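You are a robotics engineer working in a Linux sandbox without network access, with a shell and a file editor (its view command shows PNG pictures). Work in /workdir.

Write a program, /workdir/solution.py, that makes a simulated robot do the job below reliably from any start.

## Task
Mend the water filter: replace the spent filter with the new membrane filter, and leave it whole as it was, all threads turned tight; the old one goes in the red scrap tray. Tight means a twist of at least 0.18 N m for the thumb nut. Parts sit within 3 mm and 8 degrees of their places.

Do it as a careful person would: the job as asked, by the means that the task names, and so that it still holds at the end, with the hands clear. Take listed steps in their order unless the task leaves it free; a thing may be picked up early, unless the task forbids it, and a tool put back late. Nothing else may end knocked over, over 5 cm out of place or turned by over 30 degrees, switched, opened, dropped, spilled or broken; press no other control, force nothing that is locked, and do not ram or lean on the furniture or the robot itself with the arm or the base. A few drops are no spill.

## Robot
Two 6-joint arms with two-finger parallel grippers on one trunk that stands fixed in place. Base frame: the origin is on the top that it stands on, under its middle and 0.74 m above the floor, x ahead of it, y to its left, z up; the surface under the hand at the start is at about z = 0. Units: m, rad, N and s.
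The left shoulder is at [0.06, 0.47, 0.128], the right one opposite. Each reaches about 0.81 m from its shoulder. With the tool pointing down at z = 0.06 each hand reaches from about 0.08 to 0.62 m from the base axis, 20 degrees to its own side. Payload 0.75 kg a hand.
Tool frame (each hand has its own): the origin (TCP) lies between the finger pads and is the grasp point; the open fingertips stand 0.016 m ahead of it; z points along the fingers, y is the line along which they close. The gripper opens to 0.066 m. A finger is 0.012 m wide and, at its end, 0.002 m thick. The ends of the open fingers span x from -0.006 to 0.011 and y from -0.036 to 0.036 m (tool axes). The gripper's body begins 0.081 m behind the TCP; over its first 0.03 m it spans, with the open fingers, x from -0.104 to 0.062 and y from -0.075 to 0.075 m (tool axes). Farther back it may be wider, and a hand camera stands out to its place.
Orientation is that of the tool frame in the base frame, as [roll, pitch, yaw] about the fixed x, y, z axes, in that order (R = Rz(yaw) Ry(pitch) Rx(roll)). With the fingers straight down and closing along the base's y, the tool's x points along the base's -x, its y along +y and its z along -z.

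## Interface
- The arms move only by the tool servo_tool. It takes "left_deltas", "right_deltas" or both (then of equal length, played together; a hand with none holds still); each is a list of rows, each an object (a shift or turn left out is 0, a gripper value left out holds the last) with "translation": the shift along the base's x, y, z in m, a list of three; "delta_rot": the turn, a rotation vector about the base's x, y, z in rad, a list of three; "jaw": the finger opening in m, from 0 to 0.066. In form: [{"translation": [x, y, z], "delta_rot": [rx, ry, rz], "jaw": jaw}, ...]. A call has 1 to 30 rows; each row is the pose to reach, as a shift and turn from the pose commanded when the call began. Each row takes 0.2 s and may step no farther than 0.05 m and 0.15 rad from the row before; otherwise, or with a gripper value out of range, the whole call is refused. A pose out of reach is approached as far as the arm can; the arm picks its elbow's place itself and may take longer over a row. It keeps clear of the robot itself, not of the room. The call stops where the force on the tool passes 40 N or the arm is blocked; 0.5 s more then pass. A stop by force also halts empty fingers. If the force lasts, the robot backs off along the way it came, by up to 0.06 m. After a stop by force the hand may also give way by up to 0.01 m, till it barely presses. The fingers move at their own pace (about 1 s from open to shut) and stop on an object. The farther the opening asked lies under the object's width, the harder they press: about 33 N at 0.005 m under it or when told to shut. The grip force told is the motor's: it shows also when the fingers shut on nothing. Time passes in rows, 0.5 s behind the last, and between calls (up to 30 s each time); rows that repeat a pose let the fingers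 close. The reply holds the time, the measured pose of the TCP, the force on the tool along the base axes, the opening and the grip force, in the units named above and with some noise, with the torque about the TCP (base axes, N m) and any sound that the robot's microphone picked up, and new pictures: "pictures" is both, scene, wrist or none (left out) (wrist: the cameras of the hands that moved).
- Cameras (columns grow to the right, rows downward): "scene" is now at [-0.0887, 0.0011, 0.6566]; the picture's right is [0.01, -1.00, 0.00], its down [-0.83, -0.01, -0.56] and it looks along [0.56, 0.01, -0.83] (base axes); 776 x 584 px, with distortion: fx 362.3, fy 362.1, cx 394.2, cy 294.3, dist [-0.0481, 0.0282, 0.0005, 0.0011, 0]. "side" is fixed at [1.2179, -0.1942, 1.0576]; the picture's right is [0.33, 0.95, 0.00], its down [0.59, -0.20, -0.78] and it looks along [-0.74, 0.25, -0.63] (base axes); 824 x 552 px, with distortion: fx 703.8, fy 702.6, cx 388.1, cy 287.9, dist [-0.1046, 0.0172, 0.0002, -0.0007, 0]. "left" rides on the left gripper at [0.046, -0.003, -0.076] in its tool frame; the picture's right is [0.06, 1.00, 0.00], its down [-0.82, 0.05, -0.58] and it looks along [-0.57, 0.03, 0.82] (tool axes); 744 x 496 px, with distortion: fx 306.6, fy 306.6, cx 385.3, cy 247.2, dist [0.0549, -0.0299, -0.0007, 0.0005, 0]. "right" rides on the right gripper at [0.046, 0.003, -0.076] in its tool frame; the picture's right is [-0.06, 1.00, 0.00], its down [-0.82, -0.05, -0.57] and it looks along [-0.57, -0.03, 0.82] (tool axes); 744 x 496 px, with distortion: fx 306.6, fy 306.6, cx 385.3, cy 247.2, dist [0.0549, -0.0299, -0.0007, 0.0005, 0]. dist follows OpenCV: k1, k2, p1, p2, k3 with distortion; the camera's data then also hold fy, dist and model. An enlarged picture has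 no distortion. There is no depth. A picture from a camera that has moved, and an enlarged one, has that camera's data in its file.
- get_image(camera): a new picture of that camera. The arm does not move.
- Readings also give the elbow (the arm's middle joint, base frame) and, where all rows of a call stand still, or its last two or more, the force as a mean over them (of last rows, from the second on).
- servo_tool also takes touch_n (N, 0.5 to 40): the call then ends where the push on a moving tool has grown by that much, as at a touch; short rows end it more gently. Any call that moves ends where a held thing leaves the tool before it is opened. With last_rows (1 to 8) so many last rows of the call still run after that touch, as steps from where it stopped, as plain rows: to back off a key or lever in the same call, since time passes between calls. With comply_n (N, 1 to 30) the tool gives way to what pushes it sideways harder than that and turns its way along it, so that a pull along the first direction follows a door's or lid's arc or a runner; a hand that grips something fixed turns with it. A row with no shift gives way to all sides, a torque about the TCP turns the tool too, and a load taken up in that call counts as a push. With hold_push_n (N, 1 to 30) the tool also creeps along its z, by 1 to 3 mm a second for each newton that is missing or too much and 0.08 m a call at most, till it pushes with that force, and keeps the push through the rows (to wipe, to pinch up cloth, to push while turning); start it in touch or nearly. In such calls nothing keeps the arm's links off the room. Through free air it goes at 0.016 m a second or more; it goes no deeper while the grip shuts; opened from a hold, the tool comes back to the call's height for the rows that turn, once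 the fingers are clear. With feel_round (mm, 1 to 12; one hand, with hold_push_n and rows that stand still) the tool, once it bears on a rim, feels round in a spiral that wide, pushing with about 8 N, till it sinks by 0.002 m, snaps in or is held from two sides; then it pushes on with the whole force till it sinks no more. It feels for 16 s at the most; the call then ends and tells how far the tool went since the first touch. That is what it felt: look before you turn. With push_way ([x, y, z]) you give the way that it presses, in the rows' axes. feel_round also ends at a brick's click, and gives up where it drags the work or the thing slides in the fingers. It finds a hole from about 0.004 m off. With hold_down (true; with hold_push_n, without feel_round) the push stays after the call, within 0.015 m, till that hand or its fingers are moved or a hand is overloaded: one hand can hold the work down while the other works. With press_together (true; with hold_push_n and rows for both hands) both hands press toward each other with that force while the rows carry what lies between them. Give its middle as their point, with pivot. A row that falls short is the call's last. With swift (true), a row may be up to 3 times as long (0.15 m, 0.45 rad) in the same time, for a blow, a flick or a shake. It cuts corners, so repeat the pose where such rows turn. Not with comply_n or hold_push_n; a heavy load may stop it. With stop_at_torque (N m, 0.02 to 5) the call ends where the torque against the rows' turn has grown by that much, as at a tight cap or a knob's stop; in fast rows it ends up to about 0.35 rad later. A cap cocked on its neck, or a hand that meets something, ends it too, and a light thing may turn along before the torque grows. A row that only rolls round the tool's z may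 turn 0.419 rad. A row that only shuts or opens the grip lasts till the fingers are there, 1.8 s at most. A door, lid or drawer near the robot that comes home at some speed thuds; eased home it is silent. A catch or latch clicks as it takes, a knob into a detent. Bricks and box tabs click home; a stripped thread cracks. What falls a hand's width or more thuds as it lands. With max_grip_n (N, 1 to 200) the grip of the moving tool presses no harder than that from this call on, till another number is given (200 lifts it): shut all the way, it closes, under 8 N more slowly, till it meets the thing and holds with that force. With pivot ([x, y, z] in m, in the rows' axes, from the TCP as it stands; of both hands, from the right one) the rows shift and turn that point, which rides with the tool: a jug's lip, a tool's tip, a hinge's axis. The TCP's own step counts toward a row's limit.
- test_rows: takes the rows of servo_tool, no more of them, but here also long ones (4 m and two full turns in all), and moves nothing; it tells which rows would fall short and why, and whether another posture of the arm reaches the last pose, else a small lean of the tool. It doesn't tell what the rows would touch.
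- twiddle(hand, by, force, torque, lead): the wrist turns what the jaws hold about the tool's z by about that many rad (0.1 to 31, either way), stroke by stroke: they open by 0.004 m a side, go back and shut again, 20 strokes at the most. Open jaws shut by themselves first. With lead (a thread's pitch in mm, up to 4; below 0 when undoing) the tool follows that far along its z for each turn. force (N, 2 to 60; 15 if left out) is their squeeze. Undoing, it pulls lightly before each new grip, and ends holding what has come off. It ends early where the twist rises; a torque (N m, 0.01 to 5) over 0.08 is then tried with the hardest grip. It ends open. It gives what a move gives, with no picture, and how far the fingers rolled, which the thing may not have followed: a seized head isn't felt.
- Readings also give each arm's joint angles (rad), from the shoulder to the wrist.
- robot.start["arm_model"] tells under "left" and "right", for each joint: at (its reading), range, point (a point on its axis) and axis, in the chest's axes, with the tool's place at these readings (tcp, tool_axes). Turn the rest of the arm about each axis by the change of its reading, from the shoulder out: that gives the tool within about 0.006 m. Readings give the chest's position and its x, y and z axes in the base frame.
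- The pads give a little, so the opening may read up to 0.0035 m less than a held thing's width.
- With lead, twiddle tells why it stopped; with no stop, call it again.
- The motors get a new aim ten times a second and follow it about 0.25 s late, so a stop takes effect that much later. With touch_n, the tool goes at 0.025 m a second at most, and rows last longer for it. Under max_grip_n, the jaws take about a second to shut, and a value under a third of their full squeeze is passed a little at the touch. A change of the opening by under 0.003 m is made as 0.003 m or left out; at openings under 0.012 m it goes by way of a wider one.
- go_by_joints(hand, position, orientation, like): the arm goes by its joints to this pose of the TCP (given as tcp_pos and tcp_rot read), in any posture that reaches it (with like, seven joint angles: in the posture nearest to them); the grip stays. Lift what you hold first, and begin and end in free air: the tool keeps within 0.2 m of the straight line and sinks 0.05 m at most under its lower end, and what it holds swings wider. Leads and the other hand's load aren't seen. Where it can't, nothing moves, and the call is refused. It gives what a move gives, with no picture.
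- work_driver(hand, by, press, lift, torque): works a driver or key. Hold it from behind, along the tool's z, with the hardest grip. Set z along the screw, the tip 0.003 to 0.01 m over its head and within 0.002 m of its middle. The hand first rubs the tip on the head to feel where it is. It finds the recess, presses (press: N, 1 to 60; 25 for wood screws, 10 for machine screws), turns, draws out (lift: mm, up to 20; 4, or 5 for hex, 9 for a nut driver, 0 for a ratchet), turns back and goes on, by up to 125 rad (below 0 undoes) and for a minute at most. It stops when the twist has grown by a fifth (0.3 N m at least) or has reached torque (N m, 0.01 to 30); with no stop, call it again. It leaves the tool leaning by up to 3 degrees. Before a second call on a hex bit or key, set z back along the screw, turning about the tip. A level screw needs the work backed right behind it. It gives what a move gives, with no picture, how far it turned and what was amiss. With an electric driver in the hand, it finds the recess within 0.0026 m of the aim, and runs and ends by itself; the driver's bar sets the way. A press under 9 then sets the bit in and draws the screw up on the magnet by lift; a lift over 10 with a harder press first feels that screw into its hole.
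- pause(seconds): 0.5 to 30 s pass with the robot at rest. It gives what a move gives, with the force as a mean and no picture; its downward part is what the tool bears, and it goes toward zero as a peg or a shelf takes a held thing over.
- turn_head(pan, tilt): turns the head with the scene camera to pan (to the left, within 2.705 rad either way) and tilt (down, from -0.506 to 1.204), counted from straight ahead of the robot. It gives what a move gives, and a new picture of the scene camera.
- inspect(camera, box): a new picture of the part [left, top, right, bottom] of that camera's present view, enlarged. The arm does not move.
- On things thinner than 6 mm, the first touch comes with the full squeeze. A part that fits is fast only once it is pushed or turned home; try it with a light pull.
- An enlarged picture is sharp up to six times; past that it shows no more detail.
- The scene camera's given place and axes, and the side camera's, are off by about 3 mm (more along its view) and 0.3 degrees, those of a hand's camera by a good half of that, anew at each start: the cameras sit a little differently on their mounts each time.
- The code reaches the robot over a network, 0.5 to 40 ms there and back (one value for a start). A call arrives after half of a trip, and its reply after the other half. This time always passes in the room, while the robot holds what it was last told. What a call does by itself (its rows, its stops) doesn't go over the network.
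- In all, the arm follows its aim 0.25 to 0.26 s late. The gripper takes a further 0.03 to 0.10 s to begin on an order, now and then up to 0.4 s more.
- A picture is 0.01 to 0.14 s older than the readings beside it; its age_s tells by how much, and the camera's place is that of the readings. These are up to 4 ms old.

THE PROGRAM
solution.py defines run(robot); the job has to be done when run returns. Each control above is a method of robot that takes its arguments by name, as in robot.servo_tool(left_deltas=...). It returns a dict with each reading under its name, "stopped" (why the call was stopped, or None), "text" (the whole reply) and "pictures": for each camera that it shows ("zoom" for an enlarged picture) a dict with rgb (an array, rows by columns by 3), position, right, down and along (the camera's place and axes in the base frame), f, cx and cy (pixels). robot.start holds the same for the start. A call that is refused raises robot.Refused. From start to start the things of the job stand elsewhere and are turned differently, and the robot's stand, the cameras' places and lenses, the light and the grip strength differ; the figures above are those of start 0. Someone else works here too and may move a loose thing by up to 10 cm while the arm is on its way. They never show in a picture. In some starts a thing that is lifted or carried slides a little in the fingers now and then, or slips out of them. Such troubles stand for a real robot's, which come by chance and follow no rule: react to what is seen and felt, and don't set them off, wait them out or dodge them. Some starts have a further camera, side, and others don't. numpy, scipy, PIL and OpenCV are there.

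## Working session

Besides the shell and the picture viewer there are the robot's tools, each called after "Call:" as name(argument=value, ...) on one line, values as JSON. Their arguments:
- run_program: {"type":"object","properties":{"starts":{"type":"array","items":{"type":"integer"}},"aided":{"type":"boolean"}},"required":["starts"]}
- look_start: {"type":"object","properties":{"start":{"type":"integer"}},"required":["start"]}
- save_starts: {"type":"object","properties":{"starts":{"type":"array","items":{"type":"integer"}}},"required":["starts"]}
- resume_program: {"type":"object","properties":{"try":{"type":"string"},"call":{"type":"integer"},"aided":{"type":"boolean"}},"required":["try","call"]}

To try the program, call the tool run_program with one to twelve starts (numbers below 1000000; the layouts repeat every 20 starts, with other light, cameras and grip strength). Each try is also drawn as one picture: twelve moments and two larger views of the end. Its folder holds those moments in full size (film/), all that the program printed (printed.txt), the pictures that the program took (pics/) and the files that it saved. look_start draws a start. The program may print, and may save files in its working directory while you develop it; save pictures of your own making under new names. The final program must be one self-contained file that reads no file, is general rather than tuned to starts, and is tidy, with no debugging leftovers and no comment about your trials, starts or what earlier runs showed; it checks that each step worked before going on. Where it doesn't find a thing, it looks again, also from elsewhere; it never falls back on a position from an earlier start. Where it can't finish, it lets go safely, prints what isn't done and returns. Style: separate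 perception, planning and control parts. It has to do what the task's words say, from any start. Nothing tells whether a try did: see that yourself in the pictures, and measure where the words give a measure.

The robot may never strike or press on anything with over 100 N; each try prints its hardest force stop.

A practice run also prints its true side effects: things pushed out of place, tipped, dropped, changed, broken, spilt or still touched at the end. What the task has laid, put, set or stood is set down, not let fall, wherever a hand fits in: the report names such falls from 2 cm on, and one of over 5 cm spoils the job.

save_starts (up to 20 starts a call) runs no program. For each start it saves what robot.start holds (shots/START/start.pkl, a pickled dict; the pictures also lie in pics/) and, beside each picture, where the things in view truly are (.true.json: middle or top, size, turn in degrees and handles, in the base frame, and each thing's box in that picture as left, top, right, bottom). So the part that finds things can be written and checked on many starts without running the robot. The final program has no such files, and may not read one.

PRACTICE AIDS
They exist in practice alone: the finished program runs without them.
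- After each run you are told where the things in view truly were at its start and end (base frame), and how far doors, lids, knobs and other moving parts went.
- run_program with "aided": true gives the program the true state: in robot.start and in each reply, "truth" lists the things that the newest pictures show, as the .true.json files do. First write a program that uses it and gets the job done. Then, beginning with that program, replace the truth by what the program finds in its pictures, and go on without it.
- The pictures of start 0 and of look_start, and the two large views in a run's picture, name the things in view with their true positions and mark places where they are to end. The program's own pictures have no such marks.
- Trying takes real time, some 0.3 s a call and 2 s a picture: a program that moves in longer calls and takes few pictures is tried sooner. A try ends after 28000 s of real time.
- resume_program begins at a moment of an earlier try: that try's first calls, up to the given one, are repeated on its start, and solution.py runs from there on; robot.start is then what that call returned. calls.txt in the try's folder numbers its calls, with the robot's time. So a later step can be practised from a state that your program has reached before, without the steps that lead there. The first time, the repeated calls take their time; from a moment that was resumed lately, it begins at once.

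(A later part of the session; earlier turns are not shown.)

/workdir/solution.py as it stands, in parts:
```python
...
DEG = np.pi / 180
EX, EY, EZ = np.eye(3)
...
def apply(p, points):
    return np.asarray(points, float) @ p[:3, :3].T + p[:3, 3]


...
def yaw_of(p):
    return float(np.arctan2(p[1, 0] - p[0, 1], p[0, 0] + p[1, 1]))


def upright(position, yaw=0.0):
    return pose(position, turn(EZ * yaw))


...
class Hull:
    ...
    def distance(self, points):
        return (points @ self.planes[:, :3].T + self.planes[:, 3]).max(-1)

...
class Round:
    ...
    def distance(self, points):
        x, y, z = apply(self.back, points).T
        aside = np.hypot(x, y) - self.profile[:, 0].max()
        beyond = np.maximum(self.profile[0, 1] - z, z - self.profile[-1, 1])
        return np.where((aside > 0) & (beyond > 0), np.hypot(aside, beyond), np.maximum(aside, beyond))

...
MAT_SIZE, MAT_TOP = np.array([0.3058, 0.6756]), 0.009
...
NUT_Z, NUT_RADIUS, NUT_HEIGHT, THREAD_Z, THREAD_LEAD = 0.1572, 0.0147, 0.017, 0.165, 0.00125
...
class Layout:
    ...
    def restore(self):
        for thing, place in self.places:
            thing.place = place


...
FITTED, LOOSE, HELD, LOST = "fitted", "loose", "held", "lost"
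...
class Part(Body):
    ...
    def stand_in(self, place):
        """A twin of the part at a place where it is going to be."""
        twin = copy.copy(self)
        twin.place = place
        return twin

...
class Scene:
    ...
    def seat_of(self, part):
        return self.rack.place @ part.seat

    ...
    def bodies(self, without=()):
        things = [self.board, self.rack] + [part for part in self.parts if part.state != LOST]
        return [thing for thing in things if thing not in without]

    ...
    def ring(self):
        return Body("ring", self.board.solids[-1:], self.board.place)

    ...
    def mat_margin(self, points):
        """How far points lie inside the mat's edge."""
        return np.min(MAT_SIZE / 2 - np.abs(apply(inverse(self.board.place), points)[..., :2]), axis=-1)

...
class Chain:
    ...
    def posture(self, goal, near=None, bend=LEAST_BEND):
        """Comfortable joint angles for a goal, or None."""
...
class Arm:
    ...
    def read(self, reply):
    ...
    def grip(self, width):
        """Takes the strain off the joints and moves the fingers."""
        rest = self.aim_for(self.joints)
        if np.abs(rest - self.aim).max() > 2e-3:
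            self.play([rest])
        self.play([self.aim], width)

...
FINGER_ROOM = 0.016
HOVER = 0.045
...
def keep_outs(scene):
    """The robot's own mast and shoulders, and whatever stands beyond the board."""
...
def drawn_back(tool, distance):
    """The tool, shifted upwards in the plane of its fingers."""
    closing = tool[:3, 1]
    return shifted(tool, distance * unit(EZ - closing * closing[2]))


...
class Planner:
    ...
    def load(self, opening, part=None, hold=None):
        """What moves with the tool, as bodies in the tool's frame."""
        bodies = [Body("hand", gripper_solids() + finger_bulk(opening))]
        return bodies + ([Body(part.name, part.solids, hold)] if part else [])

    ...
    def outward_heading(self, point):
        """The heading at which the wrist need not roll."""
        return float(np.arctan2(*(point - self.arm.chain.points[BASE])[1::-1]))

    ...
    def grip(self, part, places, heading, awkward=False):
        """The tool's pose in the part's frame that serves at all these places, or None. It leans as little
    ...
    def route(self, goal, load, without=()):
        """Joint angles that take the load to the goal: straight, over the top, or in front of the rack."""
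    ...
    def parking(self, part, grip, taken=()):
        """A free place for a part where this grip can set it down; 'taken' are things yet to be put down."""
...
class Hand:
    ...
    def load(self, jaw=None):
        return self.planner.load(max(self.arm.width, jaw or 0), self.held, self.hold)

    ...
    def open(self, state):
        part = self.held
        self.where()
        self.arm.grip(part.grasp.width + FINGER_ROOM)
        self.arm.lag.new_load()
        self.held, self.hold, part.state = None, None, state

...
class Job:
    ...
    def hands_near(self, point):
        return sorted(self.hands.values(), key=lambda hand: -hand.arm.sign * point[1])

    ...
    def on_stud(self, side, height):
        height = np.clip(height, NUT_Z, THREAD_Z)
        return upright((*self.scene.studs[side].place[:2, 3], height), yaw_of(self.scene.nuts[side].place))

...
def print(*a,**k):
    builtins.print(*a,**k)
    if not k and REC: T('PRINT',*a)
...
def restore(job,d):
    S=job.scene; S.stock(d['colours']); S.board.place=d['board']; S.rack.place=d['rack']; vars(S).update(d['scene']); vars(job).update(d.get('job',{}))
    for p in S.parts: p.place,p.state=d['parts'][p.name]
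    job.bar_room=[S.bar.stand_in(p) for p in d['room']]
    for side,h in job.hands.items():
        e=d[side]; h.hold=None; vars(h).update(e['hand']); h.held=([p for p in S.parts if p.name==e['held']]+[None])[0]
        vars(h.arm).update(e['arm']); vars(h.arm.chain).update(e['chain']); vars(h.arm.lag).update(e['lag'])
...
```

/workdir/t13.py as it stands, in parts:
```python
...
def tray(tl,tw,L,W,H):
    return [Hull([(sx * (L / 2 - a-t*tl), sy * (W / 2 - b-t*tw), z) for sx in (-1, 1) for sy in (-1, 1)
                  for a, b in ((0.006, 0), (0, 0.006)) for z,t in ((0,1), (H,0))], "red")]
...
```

```bash
cd /workdir && cat src/e_arm.py
```

```text
# ======================================================================================
# Control: the soft arms. Their readings are corrected by what the hand cameras show
# ======================================================================================

JOINTS = [0, 1, 3, 4, 5, 6]
BASE, SHOULDER, ELBOW, FOREARM, WRIST, ROLL = range(6)
STIFFNESS = np.array([45.0, 125.0, 225.0, 10.0, 37.0, 10.0])
# The elbow's bend: the least on any move, on the planned way, and at a planned grip
LEAST_BEND, FAIR_BEND, EASY_BEND = 0.25, 0.45, 0.65
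LEAST_WRIST, ROLL_RANGE = 0.35, 2.9
WIDE_OPEN, ROW_TIME, MOST_ROWS = 0.066, 0.2, 30


class Trouble(Exception):
    """A step that did not work."""


class Chain:
    """The joints of one arm, with what is wrong in them: joint zeros, link lengths and a local rest."""

    SPREAD = np.r_[[3 * DEG] * 6, [5 * MM] * 3, [1.5 * MM] * 9, [0.7 * MM] * 3, [0.15 * DEG] * 3]
    LOCAL = slice(18, 24)

    def __init__(self, model, chest, sign):
        self.sign = sign
        self.zero = np.array(model["at"])[JOINTS]
        self.limits = np.array(model["range"])[JOINTS]
        self.points = apply(chest, np.array(model["point"])[JOINTS])
        self.axes = unit(np.array(model["axis"])[JOINTS]) @ chest[:3, :3].T
        self.tool = chest @ pose(model["tcp"], Rotation.from_matrix(np.array(model["tool_axes"]).T).as_matrix())
        self.errors = np.zeros(len(self.SPREAD))
        self.cover = np.diag(self.SPREAD ** 2)

    def forward(self, joints, true=True):
        """The tool's pose, and how it changes with each error (the first six: with each joint)."""
        errors = self.errors if true else np.zeros_like(self.errors)
        rotation, shift = np.eye(3), errors[6:9].copy()
        points, axes, links = [], [], [rotation]
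        for number, angle in enumerate(joints + errors[:6] - self.zero):
            points.append(rotation @ self.points[number] + shift)
            axes.append(rotation @ self.axes[number])
            rotation = rotation @ turn(self.axes[number] * angle)
            shift = points[-1] - rotation @ self.points[number]
            if number in (1, 2, 5):
                shift = shift + rotation @ errors[6 + 3 * len(links):9 + 3 * len(links)]
                links.append(rotation)
        tool = pose(shift, rotation) @ self.tool
        axes = np.array(axes)
        slopes = np.hstack([np.vstack([np.cross(axes, tool[:3, 3] - points).T, axes.T]),
                            np.vstack([np.hstack(links), np.zeros((3, 12))]), np.eye(6)])
        return nudged(tool, errors[self.LOCAL]), slopes

    def solve(self, goal, joints, true=True):
        """The joint angles near the given ones that put the tool at the goal, or None."""
        for _ in range(25):
            tool, slopes = self.forward(joints, true)
            miss, slopes = difference(goal, tool), slopes[:, :6]
            if norm(miss) < 2e-6:
                return joints
            step = np.linalg.solve(slopes.T @ slopes + 1e-6 * np.eye(6), slopes.T @ miss)
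            joints = joints + step * min(1.0, 0.35 / np.abs(step).max())
        return None

    def posture(self, goal, near=None, bend=LEAST_BEND):
        """Comfortable joint angles for a goal, or None."""
        if near is None:
            azimuth = np.arctan2(*(goal[:3, 3] - self.points[BASE])[1::-1])
            near = np.array([-self.sign * azimuth, 0.3, 1.1, 0, 1.5, self.sign * wrapped(heading_of(goal) - azimuth)])
        joints = self.solve(goal, near)
        if joints is None or joints[ELBOW] < bend or joints[WRIST] < LEAST_WRIST:
            return None
        return joints if np.all(np.abs(joints - self.limits.mean(axis=1)) < np.ptp(self.limits, axis=1) / 2 - 0.05) else None

    def line(self, start, joints, goal, count):
        """Poses and joint angles along a straight line, eased in and out; None if out of reach."""
        last = self.posture(goal, joints if norm(difference(goal, start)[3:]) < 0.5 else None)
        last = self.posture(goal) if last is None else last
        if last is None:
            return None
        spin = self.sign * (last[ROLL] - joints[ROLL] - last[BASE] + joints[BASE])
        spin += wrapped(yaw_of(goal[:3, :3] @ start[:3, :3].T) - spin)
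        tip = turn_vector(turn(-EZ * spin) @ goal[:3, :3] @ start[:3, :3].T)
        path = []
        for share in np.sin(np.linspace(0, np.pi / 2, count + 1)[1:]) ** 2:
            tool = pose(start[:3, 3] + share * (goal - start)[:3, 3],
                        turn(EZ * spin * share) @ turn(tip * share) @ start[:3, :3])
            found = self.solve(tool, path[-1][1] if path else joints)
            if found is None or np.any((found < self.limits[:, 0]) | (found > self.limits[:, 1])):
                return None
            path.append((tool, found))
        return path

    def travel(self, joints_moved):
        """The local rest is forgotten as the arm leaves the place where it was seen."""
        keep = np.ones(len(self.errors))
        keep[self.LOCAL] = np.exp(-0.03 - 1.5 * norm(joints_moved[:5]) - 0.4 * abs(joints_moved[5]))
        self.errors = self.errors * keep
        self.cover = self.cover * np.outer(keep, keep) + np.diag((1 - keep ** 2) * self.SPREAD ** 2)

    def doubt(self, joints):
        """How far the tool may be from where it is believed, as a covariance."""
        slopes = self.forward(joints)[1]
        return slopes @ self.cover @ slopes.T

    def distrust(self):
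        """What has been learnt may be wrong."""
        self.cover = self.cover + np.diag((0.25 * self.SPREAD) ** 2)

    def learn(self, joints, seen, cover):
        """Takes in that, all told, the tool is at this pose, with this covariance."""
        doubt = self.doubt(joints)
        gain = self.cover @ self.forward(joints)[1].T @ np.linalg.inv(doubt)
        for _ in range(4):
            self.errors = self.errors + gain @ difference(seen, self.forward(joints)[0])
        self.cover = self.cover + gain @ (cover - doubt) @ gain.T
        self.cover = (self.cover + self.cover.T) / 2


class Lag:
    """How far the joints stay behind their aims: by a sag under load, and by friction against their way."""

    SAG = np.array([0, 0.049, 0.018, 0, 0, 0])
    FRICTION = np.array([2.5, 18.5, 5.5, 1.5, 3.3, 3.0]) * 1e-3
    SCATTER = np.array([1.5, 2.0, 3.0, 2.2, 2.3, 2.4]) * 1e-3
    DRIFT = np.array([0.1, 1.0, 0.5, 0.5, 0.5, 0.2]) * 1e-3

    def __init__(self):
        self.bias, self.friction = np.zeros(6), self.FRICTION.copy()
        self.cover = np.array([np.diag([4 * drift, 0.25 * friction]) ** 2
                               for drift, friction in zip(self.DRIFT, self.FRICTION)])

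    @staticmethod
    def loaded(slopes):
        """The shoulder's friction grows with its lever."""
        return np.r_[1, 0.11 + abs(slopes[2, SHOULDER]) / 0.47, 1, 1, 1, 1]

    def expected(self, slopes, way):
        return self.SAG * slopes[2, :6] + self.bias + self.friction * self.loaded(slopes) * way

    def new_load(self):
        self.cover[:, 0, 0] += (5 * self.DRIFT) ** 2

    def learn(self, slopes, way, surprise):
        """Takes in by how much the joints that moved stayed further behind than expected."""
        for joint in np.flatnonzero((way != 0) & (np.abs(surprise) < 0.03)):
            cover = self.cover[joint] + np.diag([self.DRIFT[joint], 0.03 * self.FRICTION[joint]]) ** 2
            row = np.array([1, (way * self.loaded(slopes))[joint]])
            gain = cover @ row / (row @ cover @ row + self.SCATTER[joint] ** 2)
            self.bias[joint] += gain[0] * surprise[joint]
            self.friction[joint] = max(self.friction[joint] + gain[1] * surprise[joint], 0)
            self.cover[joint] = cover - np.outer(gain, row @ cover)


class Arm:
    """Moves one hand. Poses are true ones; the joints' lag and wanted forces are fed forward."""

    def __init__(self, robot, side, arms):
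        self.robot, self.side, self.arms = robot, side, arms
        arms.append(self)
        self.sign = 1 if side == "left" else -1
        chest = pose(robot.start["chest position"], np.array(robot.start["chest axes"]).T)
        self.chain = Chain(robot.start["arm_model"][side], chest, self.sign)
        self.lag = Lag()
        self.heard = ""
        self.joints = np.array(robot.start[f"{side}_joint angles"])[JOINTS]
        self.read(robot.start)
        self.aim, self.anchored = self.joints.copy(), False
        self.told_mount = inverse(self.told(self.joints)) @ View(robot.start["pictures"][side]).told

    @property
    def pose(self):
        return self.chain.forward(self.joints)[0]

    def told(self, joints):
        return self.chain.forward(joints, true=False)[0]

    def read(self, reply):
        value = lambda name: np.array(reply[f"{self.side}_{name}"], float)
        told = pose(value("tcp_pos"), Rotation.from_euler("xyz", value("tcp_rot")).as_matrix())
        joints = self.blend(told, value("joint angles")[JOINTS])
        self.chain.travel(joints - self.joints)
        self.joints = joints
        self.force, self.torque = value("force"), value("torque")
        self.width = float(value("grip_width"))
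        self.heard += str(reply.get("heard") or "")

    def call(self, tool, aim, **arguments):
        """Runs a tool that leaves the motors at this aim. A stop on the way changes the aims of all arms."""
        try:
            reply = tool(**arguments)
        except self.robot.Refused as refusal:
            raise Trouble(f"a move of the {self.side} arm was refused: {refusal}") from refusal
        self.read(reply)
        self.aim = aim
        if reply.get("stopped"):
            for arm in self.arms:
                arm.aim, arm.anchored = arm.aim_for(arm.joints), False
            raise Trouble(f"the {self.side} arm was {reply['stopped']}")

    def blend(self, told, joints):
        """The joint angles that suit both the told pose and the coarser told angles."""
        tool, slopes = self.chain.forward(joints, true=False)
        weights = np.r_[1, 1, 1, 0.15, 0.15, 0.15]
        slopes = slopes[:, :6] * weights[:, None]
        miss = difference(told, tool) * weights
        return joints + np.linalg.solve(slopes.T @ slopes + 0.05 ** 2 * np.eye(6), slopes.T @ miss)

    def picture(self):
        return View(self.robot.get_image(camera=self.side)["pictures"][self.side])

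    def aim_for(self, joints, way=0.0):
        return joints + self.lag.expected(self.chain.forward(joints)[1], way)

    def anchor(self):
        """Gives the motors a known aim, from which all later rows count. The hand must be in free air."""
        aim = self.aim_for(self.joints)
        told = self.told(aim)
        self.call(self.robot.go_by_joints, aim, hand=self.side, position=told[:3, 3].tolist(),
                  orientation=Rotation.from_matrix(told[:3, :3]).as_euler("xyz").tolist(),
                  like=np.insert(aim, 2, 0).tolist())
        self.anchored = True

    def play(self, aims, jaw=None):
        """Sends joint aims to the motors as rows of tool poses, in steps that the rows allow."""
        steps = []
        for last, aim in zip([self.aim] + aims, aims):
            step = difference(self.told(aim), self.told(last))
            if np.abs(aim - last)[:ROLL].max() < 1e-9:
                count = abs(aim - last)[ROLL] / 0.41
            else:
                count = max(norm(step[:3]) / 0.045, norm(step[3:]) / 0.135, abs(aim - last)[ROLL] / 0.2)
            count = max(int(np.ceil(count)), 1)
            steps += [last + (aim - last) * (k + 1) / count for k in range(count)]
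        for batch in np.array_split(steps, -(-len(steps) // MOST_ROWS)):
            base = self.told(self.aim)
            rows = [difference(self.told(aim), base) for aim in batch]
            rows = [{"translation": row[:3].tolist(), "delta_rot": row[3:].tolist()} for row in rows]
            if jaw is not None:
                rows[0]["jaw"] = float(np.clip(jaw, 0, WIDE_OPEN))
            self.call(self.robot.servo_tool, batch[-1], **{f"{self.side}_deltas": rows})

    def follow(self, path, jaw=None, free=True, insist=0.0):
        """Runs through joint angles; each aim leads by the friction of the joints that move.
        A joint that has not yielded to its present lead keeps up to 'insist' more of it."""
        aims, reached, way = [], self.joints, np.zeros(6)
        for joints in path:
            moving = np.abs(joints - reached) > 6e-4
            way = np.where(moving, np.sign(joints - reached), way)
            reached = np.where(moving, joints, reached)
            more = np.clip(way * (self.aim - self.aim_for(self.joints, way)), 0, insist) if insist else 0
            aims.append(self.aim_for(reached, way) + way * more)
        before = self.joints
        self.play(aims + aims[-1:], jaw)
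        if free and self.anchored:
            slopes = self.chain.forward(self.joints)[1]
            surprise = self.aim - self.joints - self.lag.expected(slopes, way)
            self.lag.learn(slopes, way * (np.abs(self.joints - before) > 2e-3), surprise)

    def path_to(self, goal, speed, start=None):
        """Poses and joint angles, one for each row, along a straight line from (pose, joints) to the goal."""
        tool, joints = start or (self.pose, self.joints)
        last = self.chain.posture(goal)
        swing = max(norm(difference(goal, tool)[3:]), 0 if last is None else abs(last - joints)[ROLL])
        count = int(np.ceil(max(norm((goal - tool)[:3, 3]) / (speed * ROW_TIME), swing / 0.1, 1)))
        return self.chain.line(tool, joints, goal, count + (count > 1))

    def move(self, goal, speed=0.05, jaw=None, free=True):
        path = self.path_to(goal, speed)
        if path is None:
            raise Trouble(f"the {self.side} hand cannot reach {goal[:3, 3].round(3)}")
        self.follow([joints for _, joints in path], jaw, free)

    def miss(self, goal, point, tolerance):
        """How far a point of the tool and its axes are from the goal, in tolerances, and the slopes of that."""
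        tool, slopes = self.chain.forward(self.joints)
        slopes = slopes[:, :6].copy()
        slopes[:3] += np.cross(slopes[3:].T, tool[:3, :3] @ point).T
        return difference(goal @ pose(point), tool @ pose(point)) / tolerance, slopes / tolerance[:, None]

    def settle(self, goal, point, tolerance, tries=8):
        """Small corrections, by as few joints as will do, till a point of the tool is where the goal has it.
        Tells whether it already was."""
        for attempt in range(tries):
            miss, slopes = self.miss(goal, point, tolerance)
            if max(norm(miss[:2]), abs(miss[2]), norm(miss[3:5]), abs(miss[5])) < 1:
                return attempt == 0
            choices = []
            for used in itertools.product((0, 1), repeat=6):
                columns = slopes * used
                step = np.linalg.solve(columns.T @ columns + np.eye(6) / 0.05 ** 2, columns.T @ miss)
                scatter = np.sum((columns * Lag.SCATTER) ** 2)
                choices.append((norm(miss - columns @ step) ** 2 + 0.5 * scatter + 1e3 * (not any(used)), step))
            self.follow([self.joints + min(choices, key=lambda choice: choice[0])[1]], insist=0.008 * (attempt > 0))
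        return False

    def pushing(self, force):
        """The aim at which the tool pushes with this force. The shoulder drives and the other joints brace."""
        strain = self.chain.forward(self.joints)[1][:3, :6].T @ force / STIFFNESS
        return self.aim_for(self.joints, np.eye(6)[SHOULDER] * np.sign(strain)) + strain

    def push(self, force, rows=2):
        """Builds up a force. Where nothing resists, the tool moves on by about 2 mm for each newton."""
        start, aim = self.pushing(force * 1e-3), self.pushing(force)
        self.play([start + (aim - start) * (k + 1) / rows for k in range(rows)] + [aim])

    def before_push(self, place, depth):
        """From where a push of this depth, which swings the arm about its shoulder, brings a load to a place."""
        tool, slopes = self.chain.forward(self.joints)
        arc = slopes[:, SHOULDER].copy()
        arc[:3] += np.cross(arc[3:], (place - tool)[:3, 3])
        return nudged(place, arc * depth / arc[2])

    def grip(self, width):
        """Takes the strain off the joints and moves the fingers."""
        rest = self.aim_for(self.joints)
        if np.abs(rest - self.aim).max() > 2e-3:
            self.play([rest])
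        self.play([self.aim], width)

    @property
    def winding(self):
        """The angle of the last joint; it grows as the tool turns clockwise, seen from above."""
        return -self.sign * self.joints[ROLL]

    def wind(self, winding, force=np.zeros(3), dwell=0):
        """Turns the last joint alone while the tool pushes with a force, and stays there for some rows."""
        start = self.pushing(force)
        self.play([start] + [np.r_[start[:ROLL], -self.sign * winding]] * (1 + dwell))

    def twist(self):
        """The clockwise torque on what the fingers hold, by the motor's torque and by the joint's lag."""
        lag = self.sign * (self.joints - self.aim)[ROLL] * STIFFNESS[ROLL]
        return (lag + self.torque[2]) / 2 - self.lag.friction[ROLL] * STIFFNESS[ROLL]


def pointing_down(heading):
    """A tool rotation with the fingers straight down. At heading 0 the hand's camera looks ahead."""
    return turn(EZ * heading) @ np.diag([-1.0, 1.0, -1.0])


def heading_of(tool):
    return float(np.arctan2(-tool[0, 1], tool[1, 1]))
```

```bash
cd /workdir && grep -n "" runs/012_start53/trace.txt | sed -n '/#596 /,/#634 /p' | cut -d: -f2- | cut -c1-190; sed -n 60,100p mock.py
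```

```text
#596 t848 l look True 0.92/625 corr [-0.3 -0.0 0.0][0.1 -0.0 -0.0] | left thumb nut err[-0.2 -0.1 0.3] z159.8 tilt 0.0/0 0.78/75;
#596 t848 l settle [-0.5 -0.0 -0.7][-0.7 0.1 -0.0] -> [-0.5 -0.0 -0.7][-0.7 0.1 -0.0]
#598 t850 l grip (0,) moved [-0.3 -0.1 -0.0][-0.0 0.1 -0.1] w 0.028
#599 t852 l wind -1.74 lag 6.3 Tz 0.07 twist 0.026 moved [-0.1 -0.1 -0.5] [1.0 149.7 180.5] w 0.028
#600 t853 l wind -0.58 lag 5.3 Tz 0.06 twist 0.016 moved [0.0 0.1 -0.2] [1.1 149.8 180.3] w 0.028
#601 t855 l wind 0.58 lag 10.3 Tz 0.06 twist 0.041 moved [0.1 0.0 -0.5] [1.2 149.9 179.8] w 0.028
#602 t856 l wind 1.74 lag 7.6 Tz 0.05 twist 0.022 moved [0.1 -0.0 -0.3] [1.3 149.8 179.5] w 0.028
#603 t858 l wind 2.90 lag 6.3 Tz 0.09 twist 0.036 moved [0.1 -0.2 -0.2] [1.4 149.7 179.3] w 0.028
#605 t860 l grip (0.045399999999999996,) moved [0.2 0.1 0.0][0.1 -0.2 0.0] w 0.045
#605 t860 l settle [-0.6 0.1 -0.2][-0.9 -0.0 -0.0] -> [-0.6 0.1 -0.2][-0.9 -0.0 -0.0]
#606 t864 l wind -2.90 lag -0.4 Tz -0.05 twist -0.067 moved [-0.1 -0.0 -0.0] [1.5 149.7 179.3] w 0.045
#607 t864 l look True 0.93/638 corr [-0.0 0.1 0.2][0.1 -0.0 -0.0] | left thumb nut err[-0.0 -0.1 1.1] z158.6 tilt 0.0/0 0.85/82;
#607 t864 l settle [-0.4 0.1 -0.4][-1.0 -0.0 -0.0] -> [-0.4 0.1 -0.4][-1.0 -0.0 -0.0]
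#608 t865 l grip (0,) moved [-0.2 -0.2 0.1][-0.0 0.0 -0.0] w 0.0282
#609 t866 l wind -2.61 lag 3.5 Tz 0.05 twist 0.002 moved [-0.0 -0.0 -0.1] [1.2 149.6 179.4] w 0.0282
#610 t868 l wind -2.32 lag 7.9 Tz 0.05 twist 0.024 moved [-0.1 0.2 -0.1] [1.2 149.8 179.3] w 0.0282
#611 t869 l wind -2.03 lag 9.4 Tz 0.07 twist 0.042 moved [-0.0 -0.0 -0.1] [1.1 149.8 179.2] w 0.0282
#612 t870 l wind -1.74 lag 10.2 Tz 0.1 twist 0.061 moved [-0.1 -0.0 -0.1] [1.0 149.7 179.1] w 0.0282
#613 t871 l wind -1.45 lag 14.1 Tz 0.04 twist 0.050 moved [-0.0 -0.0 -0.1] [1.0 149.7 179.0] w 0.0282
#614 t872 l wind -1.16 lag 10.5 Tz 0.07 twist 0.047 moved [-0.0 -0.0 -0.1] [1.0 149.7 178.9] w 0.0282
#615 t873 l wind -0.87 lag 8.9 Tz 0.06 twist 0.034 moved [0.1 0.1 -0.1] [1.0 149.8 178.8] w 0.0282
#616 t874 l wind -0.58 lag 9.7 Tz 0.06 twist 0.038 moved [-0.0 0.0 -0.0] [1.0 149.8 178.8] w 0.0282
#617 t875 l wind -0.29 lag 10.1 Tz 0.09 twist 0.055 moved [0.2 -0.1 -0.0] [1.2 149.8 178.8] w 0.0282
#618 t876 l wind 0.00 lag 10.6 Tz 0.1 twist 0.062 moved [0.1 0.0 -0.1] [1.3 149.8 178.6] w 0.0282
#619 t878      !! servo_tool stopped in row 3 (left hand): the held thing left the tool; the commanded pose is now the measured one None
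#619 t878 PRINT While trying to screw the left thumb nut tight: the left arm was stopped in row 3 (left hand): the held thing left the tool; the commanded pose is now the measured one.
#620 t879 l grip (0,) moved [0.0 -0.0 -0.0][-0.0 0.0 0.0] w 0.0288
#621 t880 l grip (0.045399999999999996,) moved [0.2 -0.2 -0.1][-0.1 -0.1 0.1] w 0.0458
#622 t882 l move [1.0 149.1 219.5] miss [-0.0 0.0 2.1][-0.4 -0.2 -0.1]
#625 t888 l go [-36.2 373.8 300.0] miss [0.0 -1.0 0.0][0.0 0.1 0.0] q [ 0.54 -0.5   1.8   0.    1.83  0.53] lean 0
#626 t888    recovered
#627 t891 l go [1.3 145.2 219.9] miss [0.5 2.1 1.4][0.1 -0.0 -0.3] q [ 1.02  0.13  1.44 -0.02  1.6   1.02] lean 2
#628 t891 l look True 0.82/712 corr [0.1 0.4 -0.1][-0.2 -0.1 -0.0] | left thumb nut err[-0.1 0.1 -1.4] z156.1 tilt 2.4/0 0.76/45;
#629 t893 l move [0.2 147.8 194.3] miss [1.0 1.1 -1.2][-0.0 0.1 0.1]
#630 t893 l look True 0.79/708 corr [-0.2 -0.0 -0.4][0.0 -0.0 -0.1] | left thumb nut err[0.1 0.2 -1.0] z156.5 tilt 2.4/0 0.80/63;
#630 t893 l settle [1.3 1.2 -0.4][-0.1 0.1 0.2] -> [1.3 1.2 -0.4][-0.1 0.1 0.2]
#631 t894 l move [0.1 149.0 175.6] miss [1.2 0.7 1.4][0.1 -0.2 0.2]
#636 t899 l settle [1.2 0.7 1.4][0.1 -0.2 0.2] -> [-0.2 -0.1 -0.1][0.0 0.4 -0.1]
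#636 t899 l settle [-0.7 -0.2 0.6][-2.4 0.1 0.0] -> [-0.7 -0.2 0.6][-2.4 0.1 0.0]
#637 t901 l wind -2.90 lag -5.6 Tz -0.04 twist -0.084 moved [0.5 0.4 0.4] [2.0 150.2 177.4] w 0.0458
#638 t901 l look True 0.89/628 corr [0.1 -0.1 0.2][0.1 0.1 0.0] | left thumb nut err[-0.3 0.3 -0.4] z157.1 tilt 2.4/0 0.76/74;
#639 t902 l settle [-1.3 -0.6 0.0][-2.7 0.2 -0.0] -> [-0.3 0.1 -0.2][-1.2 -0.0 -0.5]
#641 t904 l grip (0,) moved [-0.2 -0.5 -0.6][-0.2 -0.0 -0.0] w 0.0286
#642 t905 l wind -2.61 lag 17.5 Tz 0.26 twist 0.181 moved [-0.1 -0.3 -0.4] [1.0 148.9 176.9] w 0.0282
#644 t907 l grip (0.045399999999999996,) moved [-0.1 -0.0 0.1][-0.0 -0.0 -0.1] w 0.0451
#644 t907 l settle [0.1 0.9 0.7][-0.9 -0.2 0.0] -> [0.1 0.9 0.7][-0.9 -0.2 0.0]
#645 t908 l wind -2.90 lag -4.6 Tz -0.02 twist -0.069 moved [0.0 -0.1 0.1] [0.9 148.8 177.0] w 0.0451
#646 t908 l look True 0.89/615 corr [0.2 0.2 0.2][0.0 -0.0 0.0] | left thumb nut err[-0.2 -0.1 0.1] z157.6 tilt 0.0/0 0.71/67;
#646 t908 l settle [0.1 0.8 0.8][-0.9 -0.1 -0.0] -> [0.1 0.8 0.8][-0.9 -0.1 -0.0]
#648 t910 l grip (0,) moved [0.3 -0.0 0.2][-0.0 -0.1 -0.0] w 0.0286
#649 t911 l wind -2.87 lag 29.7 Tz 0.4 twist 0.312 moved [0.0 0.0 -0.0] [1.4 149.0 177.4] w 0.0286
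#650 t913 l wind -2.84 lag 32.5 Tz 0.51 twist 0.381 moved [0.1 0.0 -0.0] [1.5 149.1 177.4] w 0.0288
#651 t914 l wind -2.81 lag 31.4 Tz 0.46 twist 0.351 moved [-0.0 -0.0 0.1] [1.5 149.0 177.5] w 0.0288
#653 t916 l grip (0.045399999999999996,) moved [-0.0 -0.0 0.1][-0.0 -0.0 0.0] w 0.0458
#654 t917 l move [1.7 149.1 222.5] miss [-0.2 -0.1 0.1][-0.2 0.1 -0.0]
#655 t917 l look True 0.93/577 corr [0.2 0.0 -0.1][-0.0 -0.0 0.0] | left thumb nut err[-0.1 -0.2 0.2] z157.7 tilt 0.0/0 0.79/46;
#655 t917 PRINT The left thumb nut is tight: 0.35 N m.
#656 t918 checkpoint 13
#656 t918 ===== 13 push the left pipe link on
#658 t930 l go [-209.0 202.9 71.6] miss [-1.1 -0.9 0.4][0.0 -0.1 -0.2] q [ 1.58 -0.13  2.27  0.    0.99  0.01] lean 0
#659 t930 l look True 0.86/346 corr [-0.5 -0.5 0.3][-0.0 0.0 0.1] | left pipe link err[-0.0 -0.3 0.0] z0.0 tilt 0.0/0 yaw -0.1/0 0.95/137;
#660 t931 l move [-209.6 200.7 54.6] miss [0.0 0.7 -0.6][-0.0 -0.1 -0.1]
#661 t931 l look True 0.85/337 corr [0.3 0.1 -0.1][0.0 -0.0 0.0] | left pipe link err[0.1 -0.3 0.0] z0.0 tilt 0.0/0 yaw -0.0/0 0.96/150;
#661 t931 l settle [-0.1 0.6 -0.5][-0.1 -0.1 -0.1] -> [-0.1 0.6 -0.5][-0.1 -0.1 -0.1]
#662 t933 l move [-209.5 201.6 27.4] miss [-0.0 -0.2 -0.4][-0.1 -0.1 -0.1]
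#662 t933 l settle [0.0 -0.2 -0.4][-0.1 -0.1 -0.1] -> [0.0 -0.2 -0.4][-0.1 -0.1 -0.1]
#664 t934 l grip (0,) moved [-0.3 -0.1 0.1][-0.0 -0.0 -0.1] w 0.0115
#665 t936 l move [-209.8 201.0 71.7] miss [0.0 0.6 0.7][0.0 0.0 0.1]
#666 t936 l look True 0.77/159 corr [-0.5 -0.1 -0.0][0.0 0.0 -0.0] | left pipe link err[0.4 0.0 -0.9] z44.1 tilt 0.2/0 yaw -0.2/0 0.76/83; hold [0.1 0.0 0.2][-0.0 0.2 0.0]
#667 t941 l go [0.1 60.3 224.3] miss [0.4 0.3 0.3][-0.1 0.1 -0.2] q [ 1.11  0.38  1.06 -0.    1.69 -0.47] lean 0
#668 t941 l look True 0.94/378 corr [0.1 0.0 -0.1][-0.2 -0.0 -0.1] | white filter err[0.3 0.3 -0.5] z23.0 tilt 0.0/0 yaw -0.5/0 1.00/19; blue filter err[-0.2 0.1 -0.5] z23.0 tilt 0.0/0 yaw -
#669 t943 l move [0.1 60.7 204.1] miss [0.1 0.4 -0.7][0.1 0.1 0.1]
#670 t943 l look True 0.91/415 corr [0.1 0.2 0.1][0.0 0.0 0.0] | white filter err[0.5 0.4 -0.5] z23.0 tilt 0.1/0 yaw -0.5/0 1.00/30; blue filter err[-0.2 0.1 -0.5] z23.0 tilt 0.0/0 yaw -0.5/
#670 t943 l settle [0.1 0.2 -0.8][0.1 0.0 -0.1] -> [0.1 0.2 -0.8][0.1 0.0 -0.1]
#671 t944 l push -3.0 moved [0.2 -0.4 -6.1][0.6 0.3 0.0] [0.5 60.6 198.0] F [0.3 0.2 3.3] w 0.0115
#672 t945 l push -3.0 moved [0.4 -0.6 -7.3][0.8 0.4 0.0] [0.9 60.0 190.8] F [-2.3  5.4 -1.5] w 0.0115
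#673 t945 l look True 0.89/442 corr [-0.0 0.0 0.1][-0.0 0.0 -0.0] | left pipe link err[0.3 0.2 0.5] z163.5 tilt 0.9/1 yaw -0.4/0 0.66/63; hold [-0.0 -0.0 -0.0][0.0 0.0 0.1]
#674 t947 l push -4.0 moved [0.1 0.2 -4.0][0.5 0.2 -0.0] [0.8 60.3 186.9] F [-5.2 13.   0.6] w 0.0115
#675 t948 l push -4.0 moved [0.1 -0.1 -0.2][0.0 -0.0 0.0] [0.9 60.2 186.7] F [-3.1  6.6  7.4] w 0.0115
#676 t949 l push -6.0 moved [0.1 -0.0 -0.3][0.1 -0.2 0.1] [1.0 60.2 186.4] F [-1.5  5.3 13.3] w 0.0115
#677 t950 l push -8.0 moved [0.1 -0.0 -0.2][0.0 -0.0 0.0] [1.1 60.2 186.2] F [-1.3  1.1 18.7] w 0.0115
#678 t951 l push -10.0 moved [0.0 -0.0 -0.2][0.1 0.0 0.0] [1.1 60.1 186.0] F [-4.9  9.1 17.2] w 0.0115
#679 t952 l push -12.0 moved [-0.0 0.0 -0.2][0.1 0.0 0.0] [1.1 60.2 185.8] F [-3.3  8.5 21.5] w 0.0115
#680 t953      !! servo_tool None snap
#680 t953 l push -14.0 moved [-0.2 0.8 -1.0][0.3 0.1 0.0] [0.9 61.0 184.9] F [-3.8  9.  25.7] w 0.0114
#681 t953 l look True 0.92/472 corr [-0.1 -0.4 0.4][-0.0 -0.1 -0.1] | left pipe link err[0.3 -0.2 -0.0] z158.0 tilt 1.0/0 yaw -0.4/0 0.92/86; hold [-0.4 -0.0 -0.1][0.0 -1.0 -0.0]
#683 t955 l grip (0.031,) moved [-0.5 -0.1 0.2][0.0 0.1 -0.1] w 0.0314
#684 t957 l move [-0.1 60.2 229.6] miss [0.8 0.3 0.8][-0.1 -0.0 -0.0]
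#685 t957 l look True 0.93/696 corr [0.3 0.3 -0.2][-0.0 0.1 0.1] | left pipe link err[0.2 -0.1 0.1] z158.1 tilt 0.0/0 yaw -0.4/0 0.79/107;
#686 t958 checkpoint 14
#686 t958 ===== 14 push the right pipe link on
#687 t964 l go [-36.9 372.3 300.5] miss [0.8 0.8 -0.5][-0.2 0.2 0.1] q [ 0.55 -0.5   1.8  -0.01  1.83  0.55] lean 0
#688 t969 r go [-131.6 -258.8 80.7] miss [-0.0 0.1 0.3][0.1 -0.2 0.4] q [ 1.24 -0.32  2.42 -0.02  1.02 -0.39] lean 0
#689 t969 r look True 0.98/424 corr [-0.2 0.7 -0.4][0.0 -0.2 -0.1] | right pipe link err[-1.0 -0.4 0.0] z9.0 tilt 0.0/0 yaw -0.1/0 0.99/139;
#690 t970 r move [-131.3 -258.3 63.6] miss [-0.3 -0.2 -0.6][0.0 -0.0 0.1]
#691 t970 r look True 0.98/431 corr [-0.0 -0.0 -0.4][0.0 -0.1 -0.1] | right pipe link err[-1.1 -0.4 0.0] z9.0 tilt 0.0/0 yaw -0.1/0 0.97/156;
#691 t970 r settle [-0.4 -0.2 -0.2][-0.0 0.1 0.1] -> [-0.4 -0.2 -0.2][-0.0 0.1 0.1]
#692 t972 r move [-131.9 -259.6 36.0] miss [0.2 1.1 0.0][0.0 0.0 0.2]
#694 t974 r settle [0.2 1.1 0.0][0.0 0.0 0.2] -> [-0.4 -0.5 0.3][-0.4 0.2 0.1]
#696 t976 r grip (0,) moved [0.3 -0.2 0.0][0.0 0.0 0.0] w 0.0114
#697 t978 r move [-131.2 -258.7 80.2] miss [0.2 0.5 0.5][0.1 -0.2 -0.1]
#698 t978 r look True 0.99/234 corr [-0.3 0.5 -0.3][0.0 -0.1 0.0] | right pipe link err[-0.9 -0.7 -0.9] z53.1 tilt 0.2/0 yaw -0.1/0 0.99/103; hold [0.4 0.0 0.0][0.0 0.1 0.2]
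#699 t982 r go [0.6 -61.8 222.2] miss [-1.4 1.6 1.6][0.2 -0.6 -0.1] q [ 1.1   0.34  1.13 -0.01  1.64 -0.53] lean 1
#700 t982 r look True 0.93/440 corr [0.1 0.3 0.0][-0.0 0.0 -0.0] | new filter err[-0.4 -0.5 -0.5] z23.0 tilt 0.0/0 yaw -0.5/2 1.00/3; green filter err[-0.3 0.1 -0.5] z23.0 tilt 0.0/0 yaw -0.
#701 t984 r move [-0.6 -62.0 203.6] miss [-0.4 1.2 -0.8][-0.1 0.0 0.1]
#702 t984 r look True 0.91/443 corr [0.0 0.3 -0.1][0.0 0.0 -0.0] | new filter err[-0.4 -0.5 -0.5] z23.0 tilt 0.0/0 yaw -0.5/2 0.00/0; green filter err[-0.2 0.0 -0.5] z23.0 tilt 0.1/0 yaw -0.
#710 t992 r settle [-0.4 0.9 -0.7][-0.0 -0.0 0.2] -> [1.0 0.7 -0.3][-0.1 -0.6 -0.1]
#711 t993 r push -3.0 moved [0.8 0.9 -6.9][-0.7 0.3 -0.1] [-0.7 -60.7 196.3] F [-1.7 -3.3 -0.2] w 0.0114
#712 t994 r push -3.0 moved [0.4 0.5 -4.5][-0.5 0.3 0.0] [-0.3 -60.2 191.7] F [0.6 1.6 4.9] w 0.0114
#713 t994 r look True 0.94/480 corr [-0.1 0.2 0.1][0.0 -0.0 0.0] | right pipe link err[-0.2 0.4 -0.0] z165.0 tilt 1.2/1 yaw 0.4/0 0.85/75; hold [0.2 0.1 0.1][-0.0 -0.1 -0.0]
#714 t995 r move [-0.1 -60.2 186.7] miss [-0.8 -0.1 0.2][-0.1 -0.0 -0.0]
#715 t996 r push -4.0 moved [0.1 0.1 -0.7][0.0 -0.0 -0.0] [-0.0 -60.1 185.9] F [ -4.5 -10.2   4.7] w 0.0114
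#716 t997 r push -6.0 moved [0.1 0.2 -0.1][-0.0 0.0 0.0] [0.1 -59.9 185.9] F [-3.7 -6.9 11.1] w 0.0114
#717 t998 r push -8.0 moved [-0.0 0.2 -0.1][0.0 -0.0 0.0] [0.1 -59.7 185.7] F [-2.6 -0.7 17. ] w 0.0114
#718 t999 r push -10.0 moved [-0.1 0.1 -0.2][-0.0 0.0 0.0] [0.0 -59.6 185.6] F [-3.5 -5.9 16.5] w 0.0114
#719 t1000      !! servo_tool None snap
#719 t1000 r push -12.0 moved [-0.3 0.2 -1.1][-0.2 0.2 0.1] [-0.3 -59.4 184.4] F [-1.9 -0.9 26. ] w 0.0114
#720 t1000 r look True 0.94/495 corr [-0.1 -0.1 0.2][-0.1 -0.0 -0.0] | right pipe link err[-0.1 -0.2 -0.1] z157.9 tilt 0.5/0 yaw 0.4/0 0.81/78; hold [0.3 0.0 0.0][0.0 0.1 -0.0]
#722 t1002 r grip (0.031,) moved [0.4 -0.3 0.3][-0.0 -0.1 -0.1] w 0.0314
#723 t1004 r move [0.4 -59.5 229.4] miss [-0.5 -0.3 0.6][-0.0 -0.0 0.0]
#724 t1004 r look True 0.94/801 corr [0.1 0.1 -0.1][0.0 0.0 0.0] | right pipe link err[-0.2 -0.4 0.1] z158.1 tilt 0.0/0 yaw 0.4/0 0.96/130;
#725 t1005 checkpoint 15
#725 t1005 ===== 15 clear the hands
#726 t1010 r go [-36.0 -368.0 300.5] miss [0.0 1.3 -0.5][-0.1 0.1 0.2] q [ 0.53 -0.51  1.81 -0.02  1.82  0.47] lean 0
#728 t1011 checkpoint 16
#728 t1011 PRINT calls 728 clock 1011.4 real 4513
    def pic(s,camera):
        p=dict(s.start['pictures'][camera]); s.pics+=1
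        if camera in s.K:
            T=s.fk(camera,s.q[camera])@s.M[camera]; p.update(position=T[:3,3],right=T[:3,0],down=T[:3,1],along=T[:3,2])
        return p
    def get_image(s,camera): return dict(stopped=None,text='',pictures={camera:s.pic(camera)})
    def inspect(s,camera,box): return dict(stopped=None,text='',pictures={'zoom':s.pic(camera)})
    def go_by_joints(s,hand,position,orientation,like=None):
        s.step(hand,s.K[hand].solve(pose(position,Rot.from_euler('xyz',orientation).as_matrix()),s.q[hand])); return s.reply()
    def turn_head(s,**kw): return dict(s.reply(),pictures={'scene':s.pic('scene')})
    def pause(s,**kw): return s.reply()
def locate(h,view,parts=()):
    h.view,h.fingers=view,Body('fingers',finger_solids(h.arm.width)); h.ride(h.arm.pose); return True
Hand.locate=locate; Hand.sees=lambda h,p:True
class NoPng:
    def __getattr__(s,k): return (lambda *a:(0,None)) if k=='imencode' else getattr(cv2,k)
G['cv2']=NoPng()
for n in sys.argv[1:]:
    d='/tmp/mock_start%d'%(900000+int(n) if int(n)<1000 else int(n)); shutil.rmtree(d,ignore_errors=True); os.makedirs(d); os.chdir(d)
    m=Mock(int(n)%20); G['run'](m); G['install']=lambda:None; print(n,'pictures',m.pics,'min elbow %.2f'%m.minel,'leans',[l.split()[-1] for l in open('trace.txt') if ' go ' in l and int(l.split()[-1])>3],flush=True)
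os.system('rm -f /workdir/ck/9000*')
```

```bash
cd /workdir && cat > mc.py <<'E'
"""Monte Carlo of the planner on moved things."""
import sys,pickle,glob,numpy as np
G={'__name__':'sol'}; exec(compile(open('/workdir/solution.py').read(),'solution.py','exec'),G); globals().update({k:v for k,v in G.items() if not k.startswith('__')})
class F0:
    Refused=Exception
    def __init__(s,start): s.start=start
def job_at(number,run,step):
    job=Job(F0(pickle.load(open(f'/workdir/ck/{number}.start','rb'))))
    restore(job,pickle.load(open(f'/workdir/ck/{number}_{run}_{step}.ck','rb'))['state'])
    for h in job.hands.values(): h.arm.joints=h.arm.chain.posture(h.home)
    return job
def cases(job):
    S=job.scene
    return {7:(S.fresh,'right',0.0,S.seat_of(S.fresh)),8:(S.bar,'right',np.pi/2,S.seat_of(S.bar)),
      9:(S.nuts['right'],'right',0.,job.on_stud('right',THREAD_Z)),11:(S.nuts['left'],'left',0.,job.on_stud('left',THREAD_Z)),
      13:(S.links['left'],'left',-np.pi/2,S.seat_of(S.links['left'])),14:(S.links['right'],'right',np.pi/2,S.seat_of(S.links['right']))}
def reach(h,part,grip):
    goal=drawn_back(part.place@grip,HOVER)
    h.planner.route(goal,h.load(part.grasp.width+FINGER_ROOM))
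def plan(job,part,side,heading,place):
    h=job.hands[side]; S=job.scene
    g=h.planner.grip(part,[part.place,place],heading) if part.stands else None
    try:
        if g is not None: reach(h,part,g); return 'direct'
        for h2 in job.hands_near(part.centre):
            g=h2.planner.grip(part,[part.place],h2.planner.outward_heading(part.centre),awkward=True)
            if g is not None:
                reach(h2,part,g); old=part.place; part.state=HELD
                try:
                    part.place=h2.planner.parking(part,g,[S.spent.stand_in(S.tray.place)]+job.bar_room*(part is not S.bar)); part.state=LOOSE
                    return 'aside' if h.planner.grip(part,[part.place,place],heading) is not None else 'aside-useless'
                finally: part.place=old; part.state=LOOSE
        return 'no grip'
    except Trouble as t: return str(t)[:40]
if __name__=='__main__':
    rng=np.random.default_rng(0); import collections
    for step in map(int,sys.argv[1].split(',')):
        tally=collections.Counter(); bad=[]
        for number in (53,54,64,68):
            job=job_at(number,'012',step); S=job.scene; part,side,heading,place=cases(job)[step]; p0=part.place; n=0
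            while n<int(sys.argv[2]):
                a=rng.uniform(0,2*np.pi); d=rng.uniform(.04,.1)
                part.place=upright(p0[:3,3]+d*np.array([np.cos(a),np.sin(a),0]),yaw_of(p0)+rng.uniform(-30,30)*DEG*(rng.random()<.6))
                pts=apply(part.place,part.points); m=S.mat_margin(pts); part.place[2,3]=MAT_TOP*(m.max()>0); pts=apply(part.place,part.points)
                if m.max()>0 and S.mat_margin(part.centre)<0.003: continue
                if min(b.distance(pts+EZ*.002).min() for b in S.bodies([part,S.board])+[S.ring()]+keep_outs(S))<0.004: continue
                n+=1; r=plan(job,part,side,heading,place); tally[r]+=1
                if r not in('direct','aside'): bad.append((number,r,((part.centre-S.rack.place[:3,3])[:2]*1e3).round().tolist(),round(yaw_of(part.place)/DEG)))
        print(step,part.name,dict(tally)); [print('   ',b) for b in bad[:14]]; sys.stdout.flush()
E
export OMP_NUM_THREADS=1; (timeout 560 python3 mc.py 7,9,13 10 > /tmp/mc1.txt 2>&1 &); timeout 560 python3 mc.py 8,11,14 10; sleep 5; cat /tmp/mc1.txt
```

```text
8 clamp bar {'direct': 16, 'no grip': 23, 'aside': 1}
    (53, 'no grip', [-83.0, -119.0], 0)
    (53, 'no grip', [-73.0, -23.0], 0)
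    (53, 'no grip', [-151.0, 3.0], 0)
    (53, 'no grip', [-140.0, 15.0], 0)
    (53, 'no grip', [-85.0, -74.0], 0)
    (53, 'no grip', [-142.0, 15.0], 10)
    (54, 'no grip', [-71.0, -82.0], 0)
    (54, 'no grip', [-89.0, -103.0], 0)
    (54, 'no grip', [-86.0, -64.0], 0)
    (54, 'no grip', [-82.0, -87.0], 0)
    (54, 'no grip', [-86.0, -101.0], -1)
    (54, 'no grip', [-82.0, -105.0], 0)
    (54, 'no grip', [-84.0, 34.0], 0)
    (64, 'no grip', [-103.0, -122.0], 8)
11 left thumb nut {'no grip': 2, 'direct': 37, 'aside': 1}
    (53, 'no grip', [112.0, 357.0], 72)
    (53, 'no grip', [126.0, 429.0], 73)
14 right pipe link {'direct': 33, 'aside': 7}
7 new filter {'direct': 39, 'aside': 1}
9 right thumb nut {'direct': 40}
13 left pipe link {'direct': 37, 'aside': 3}
```

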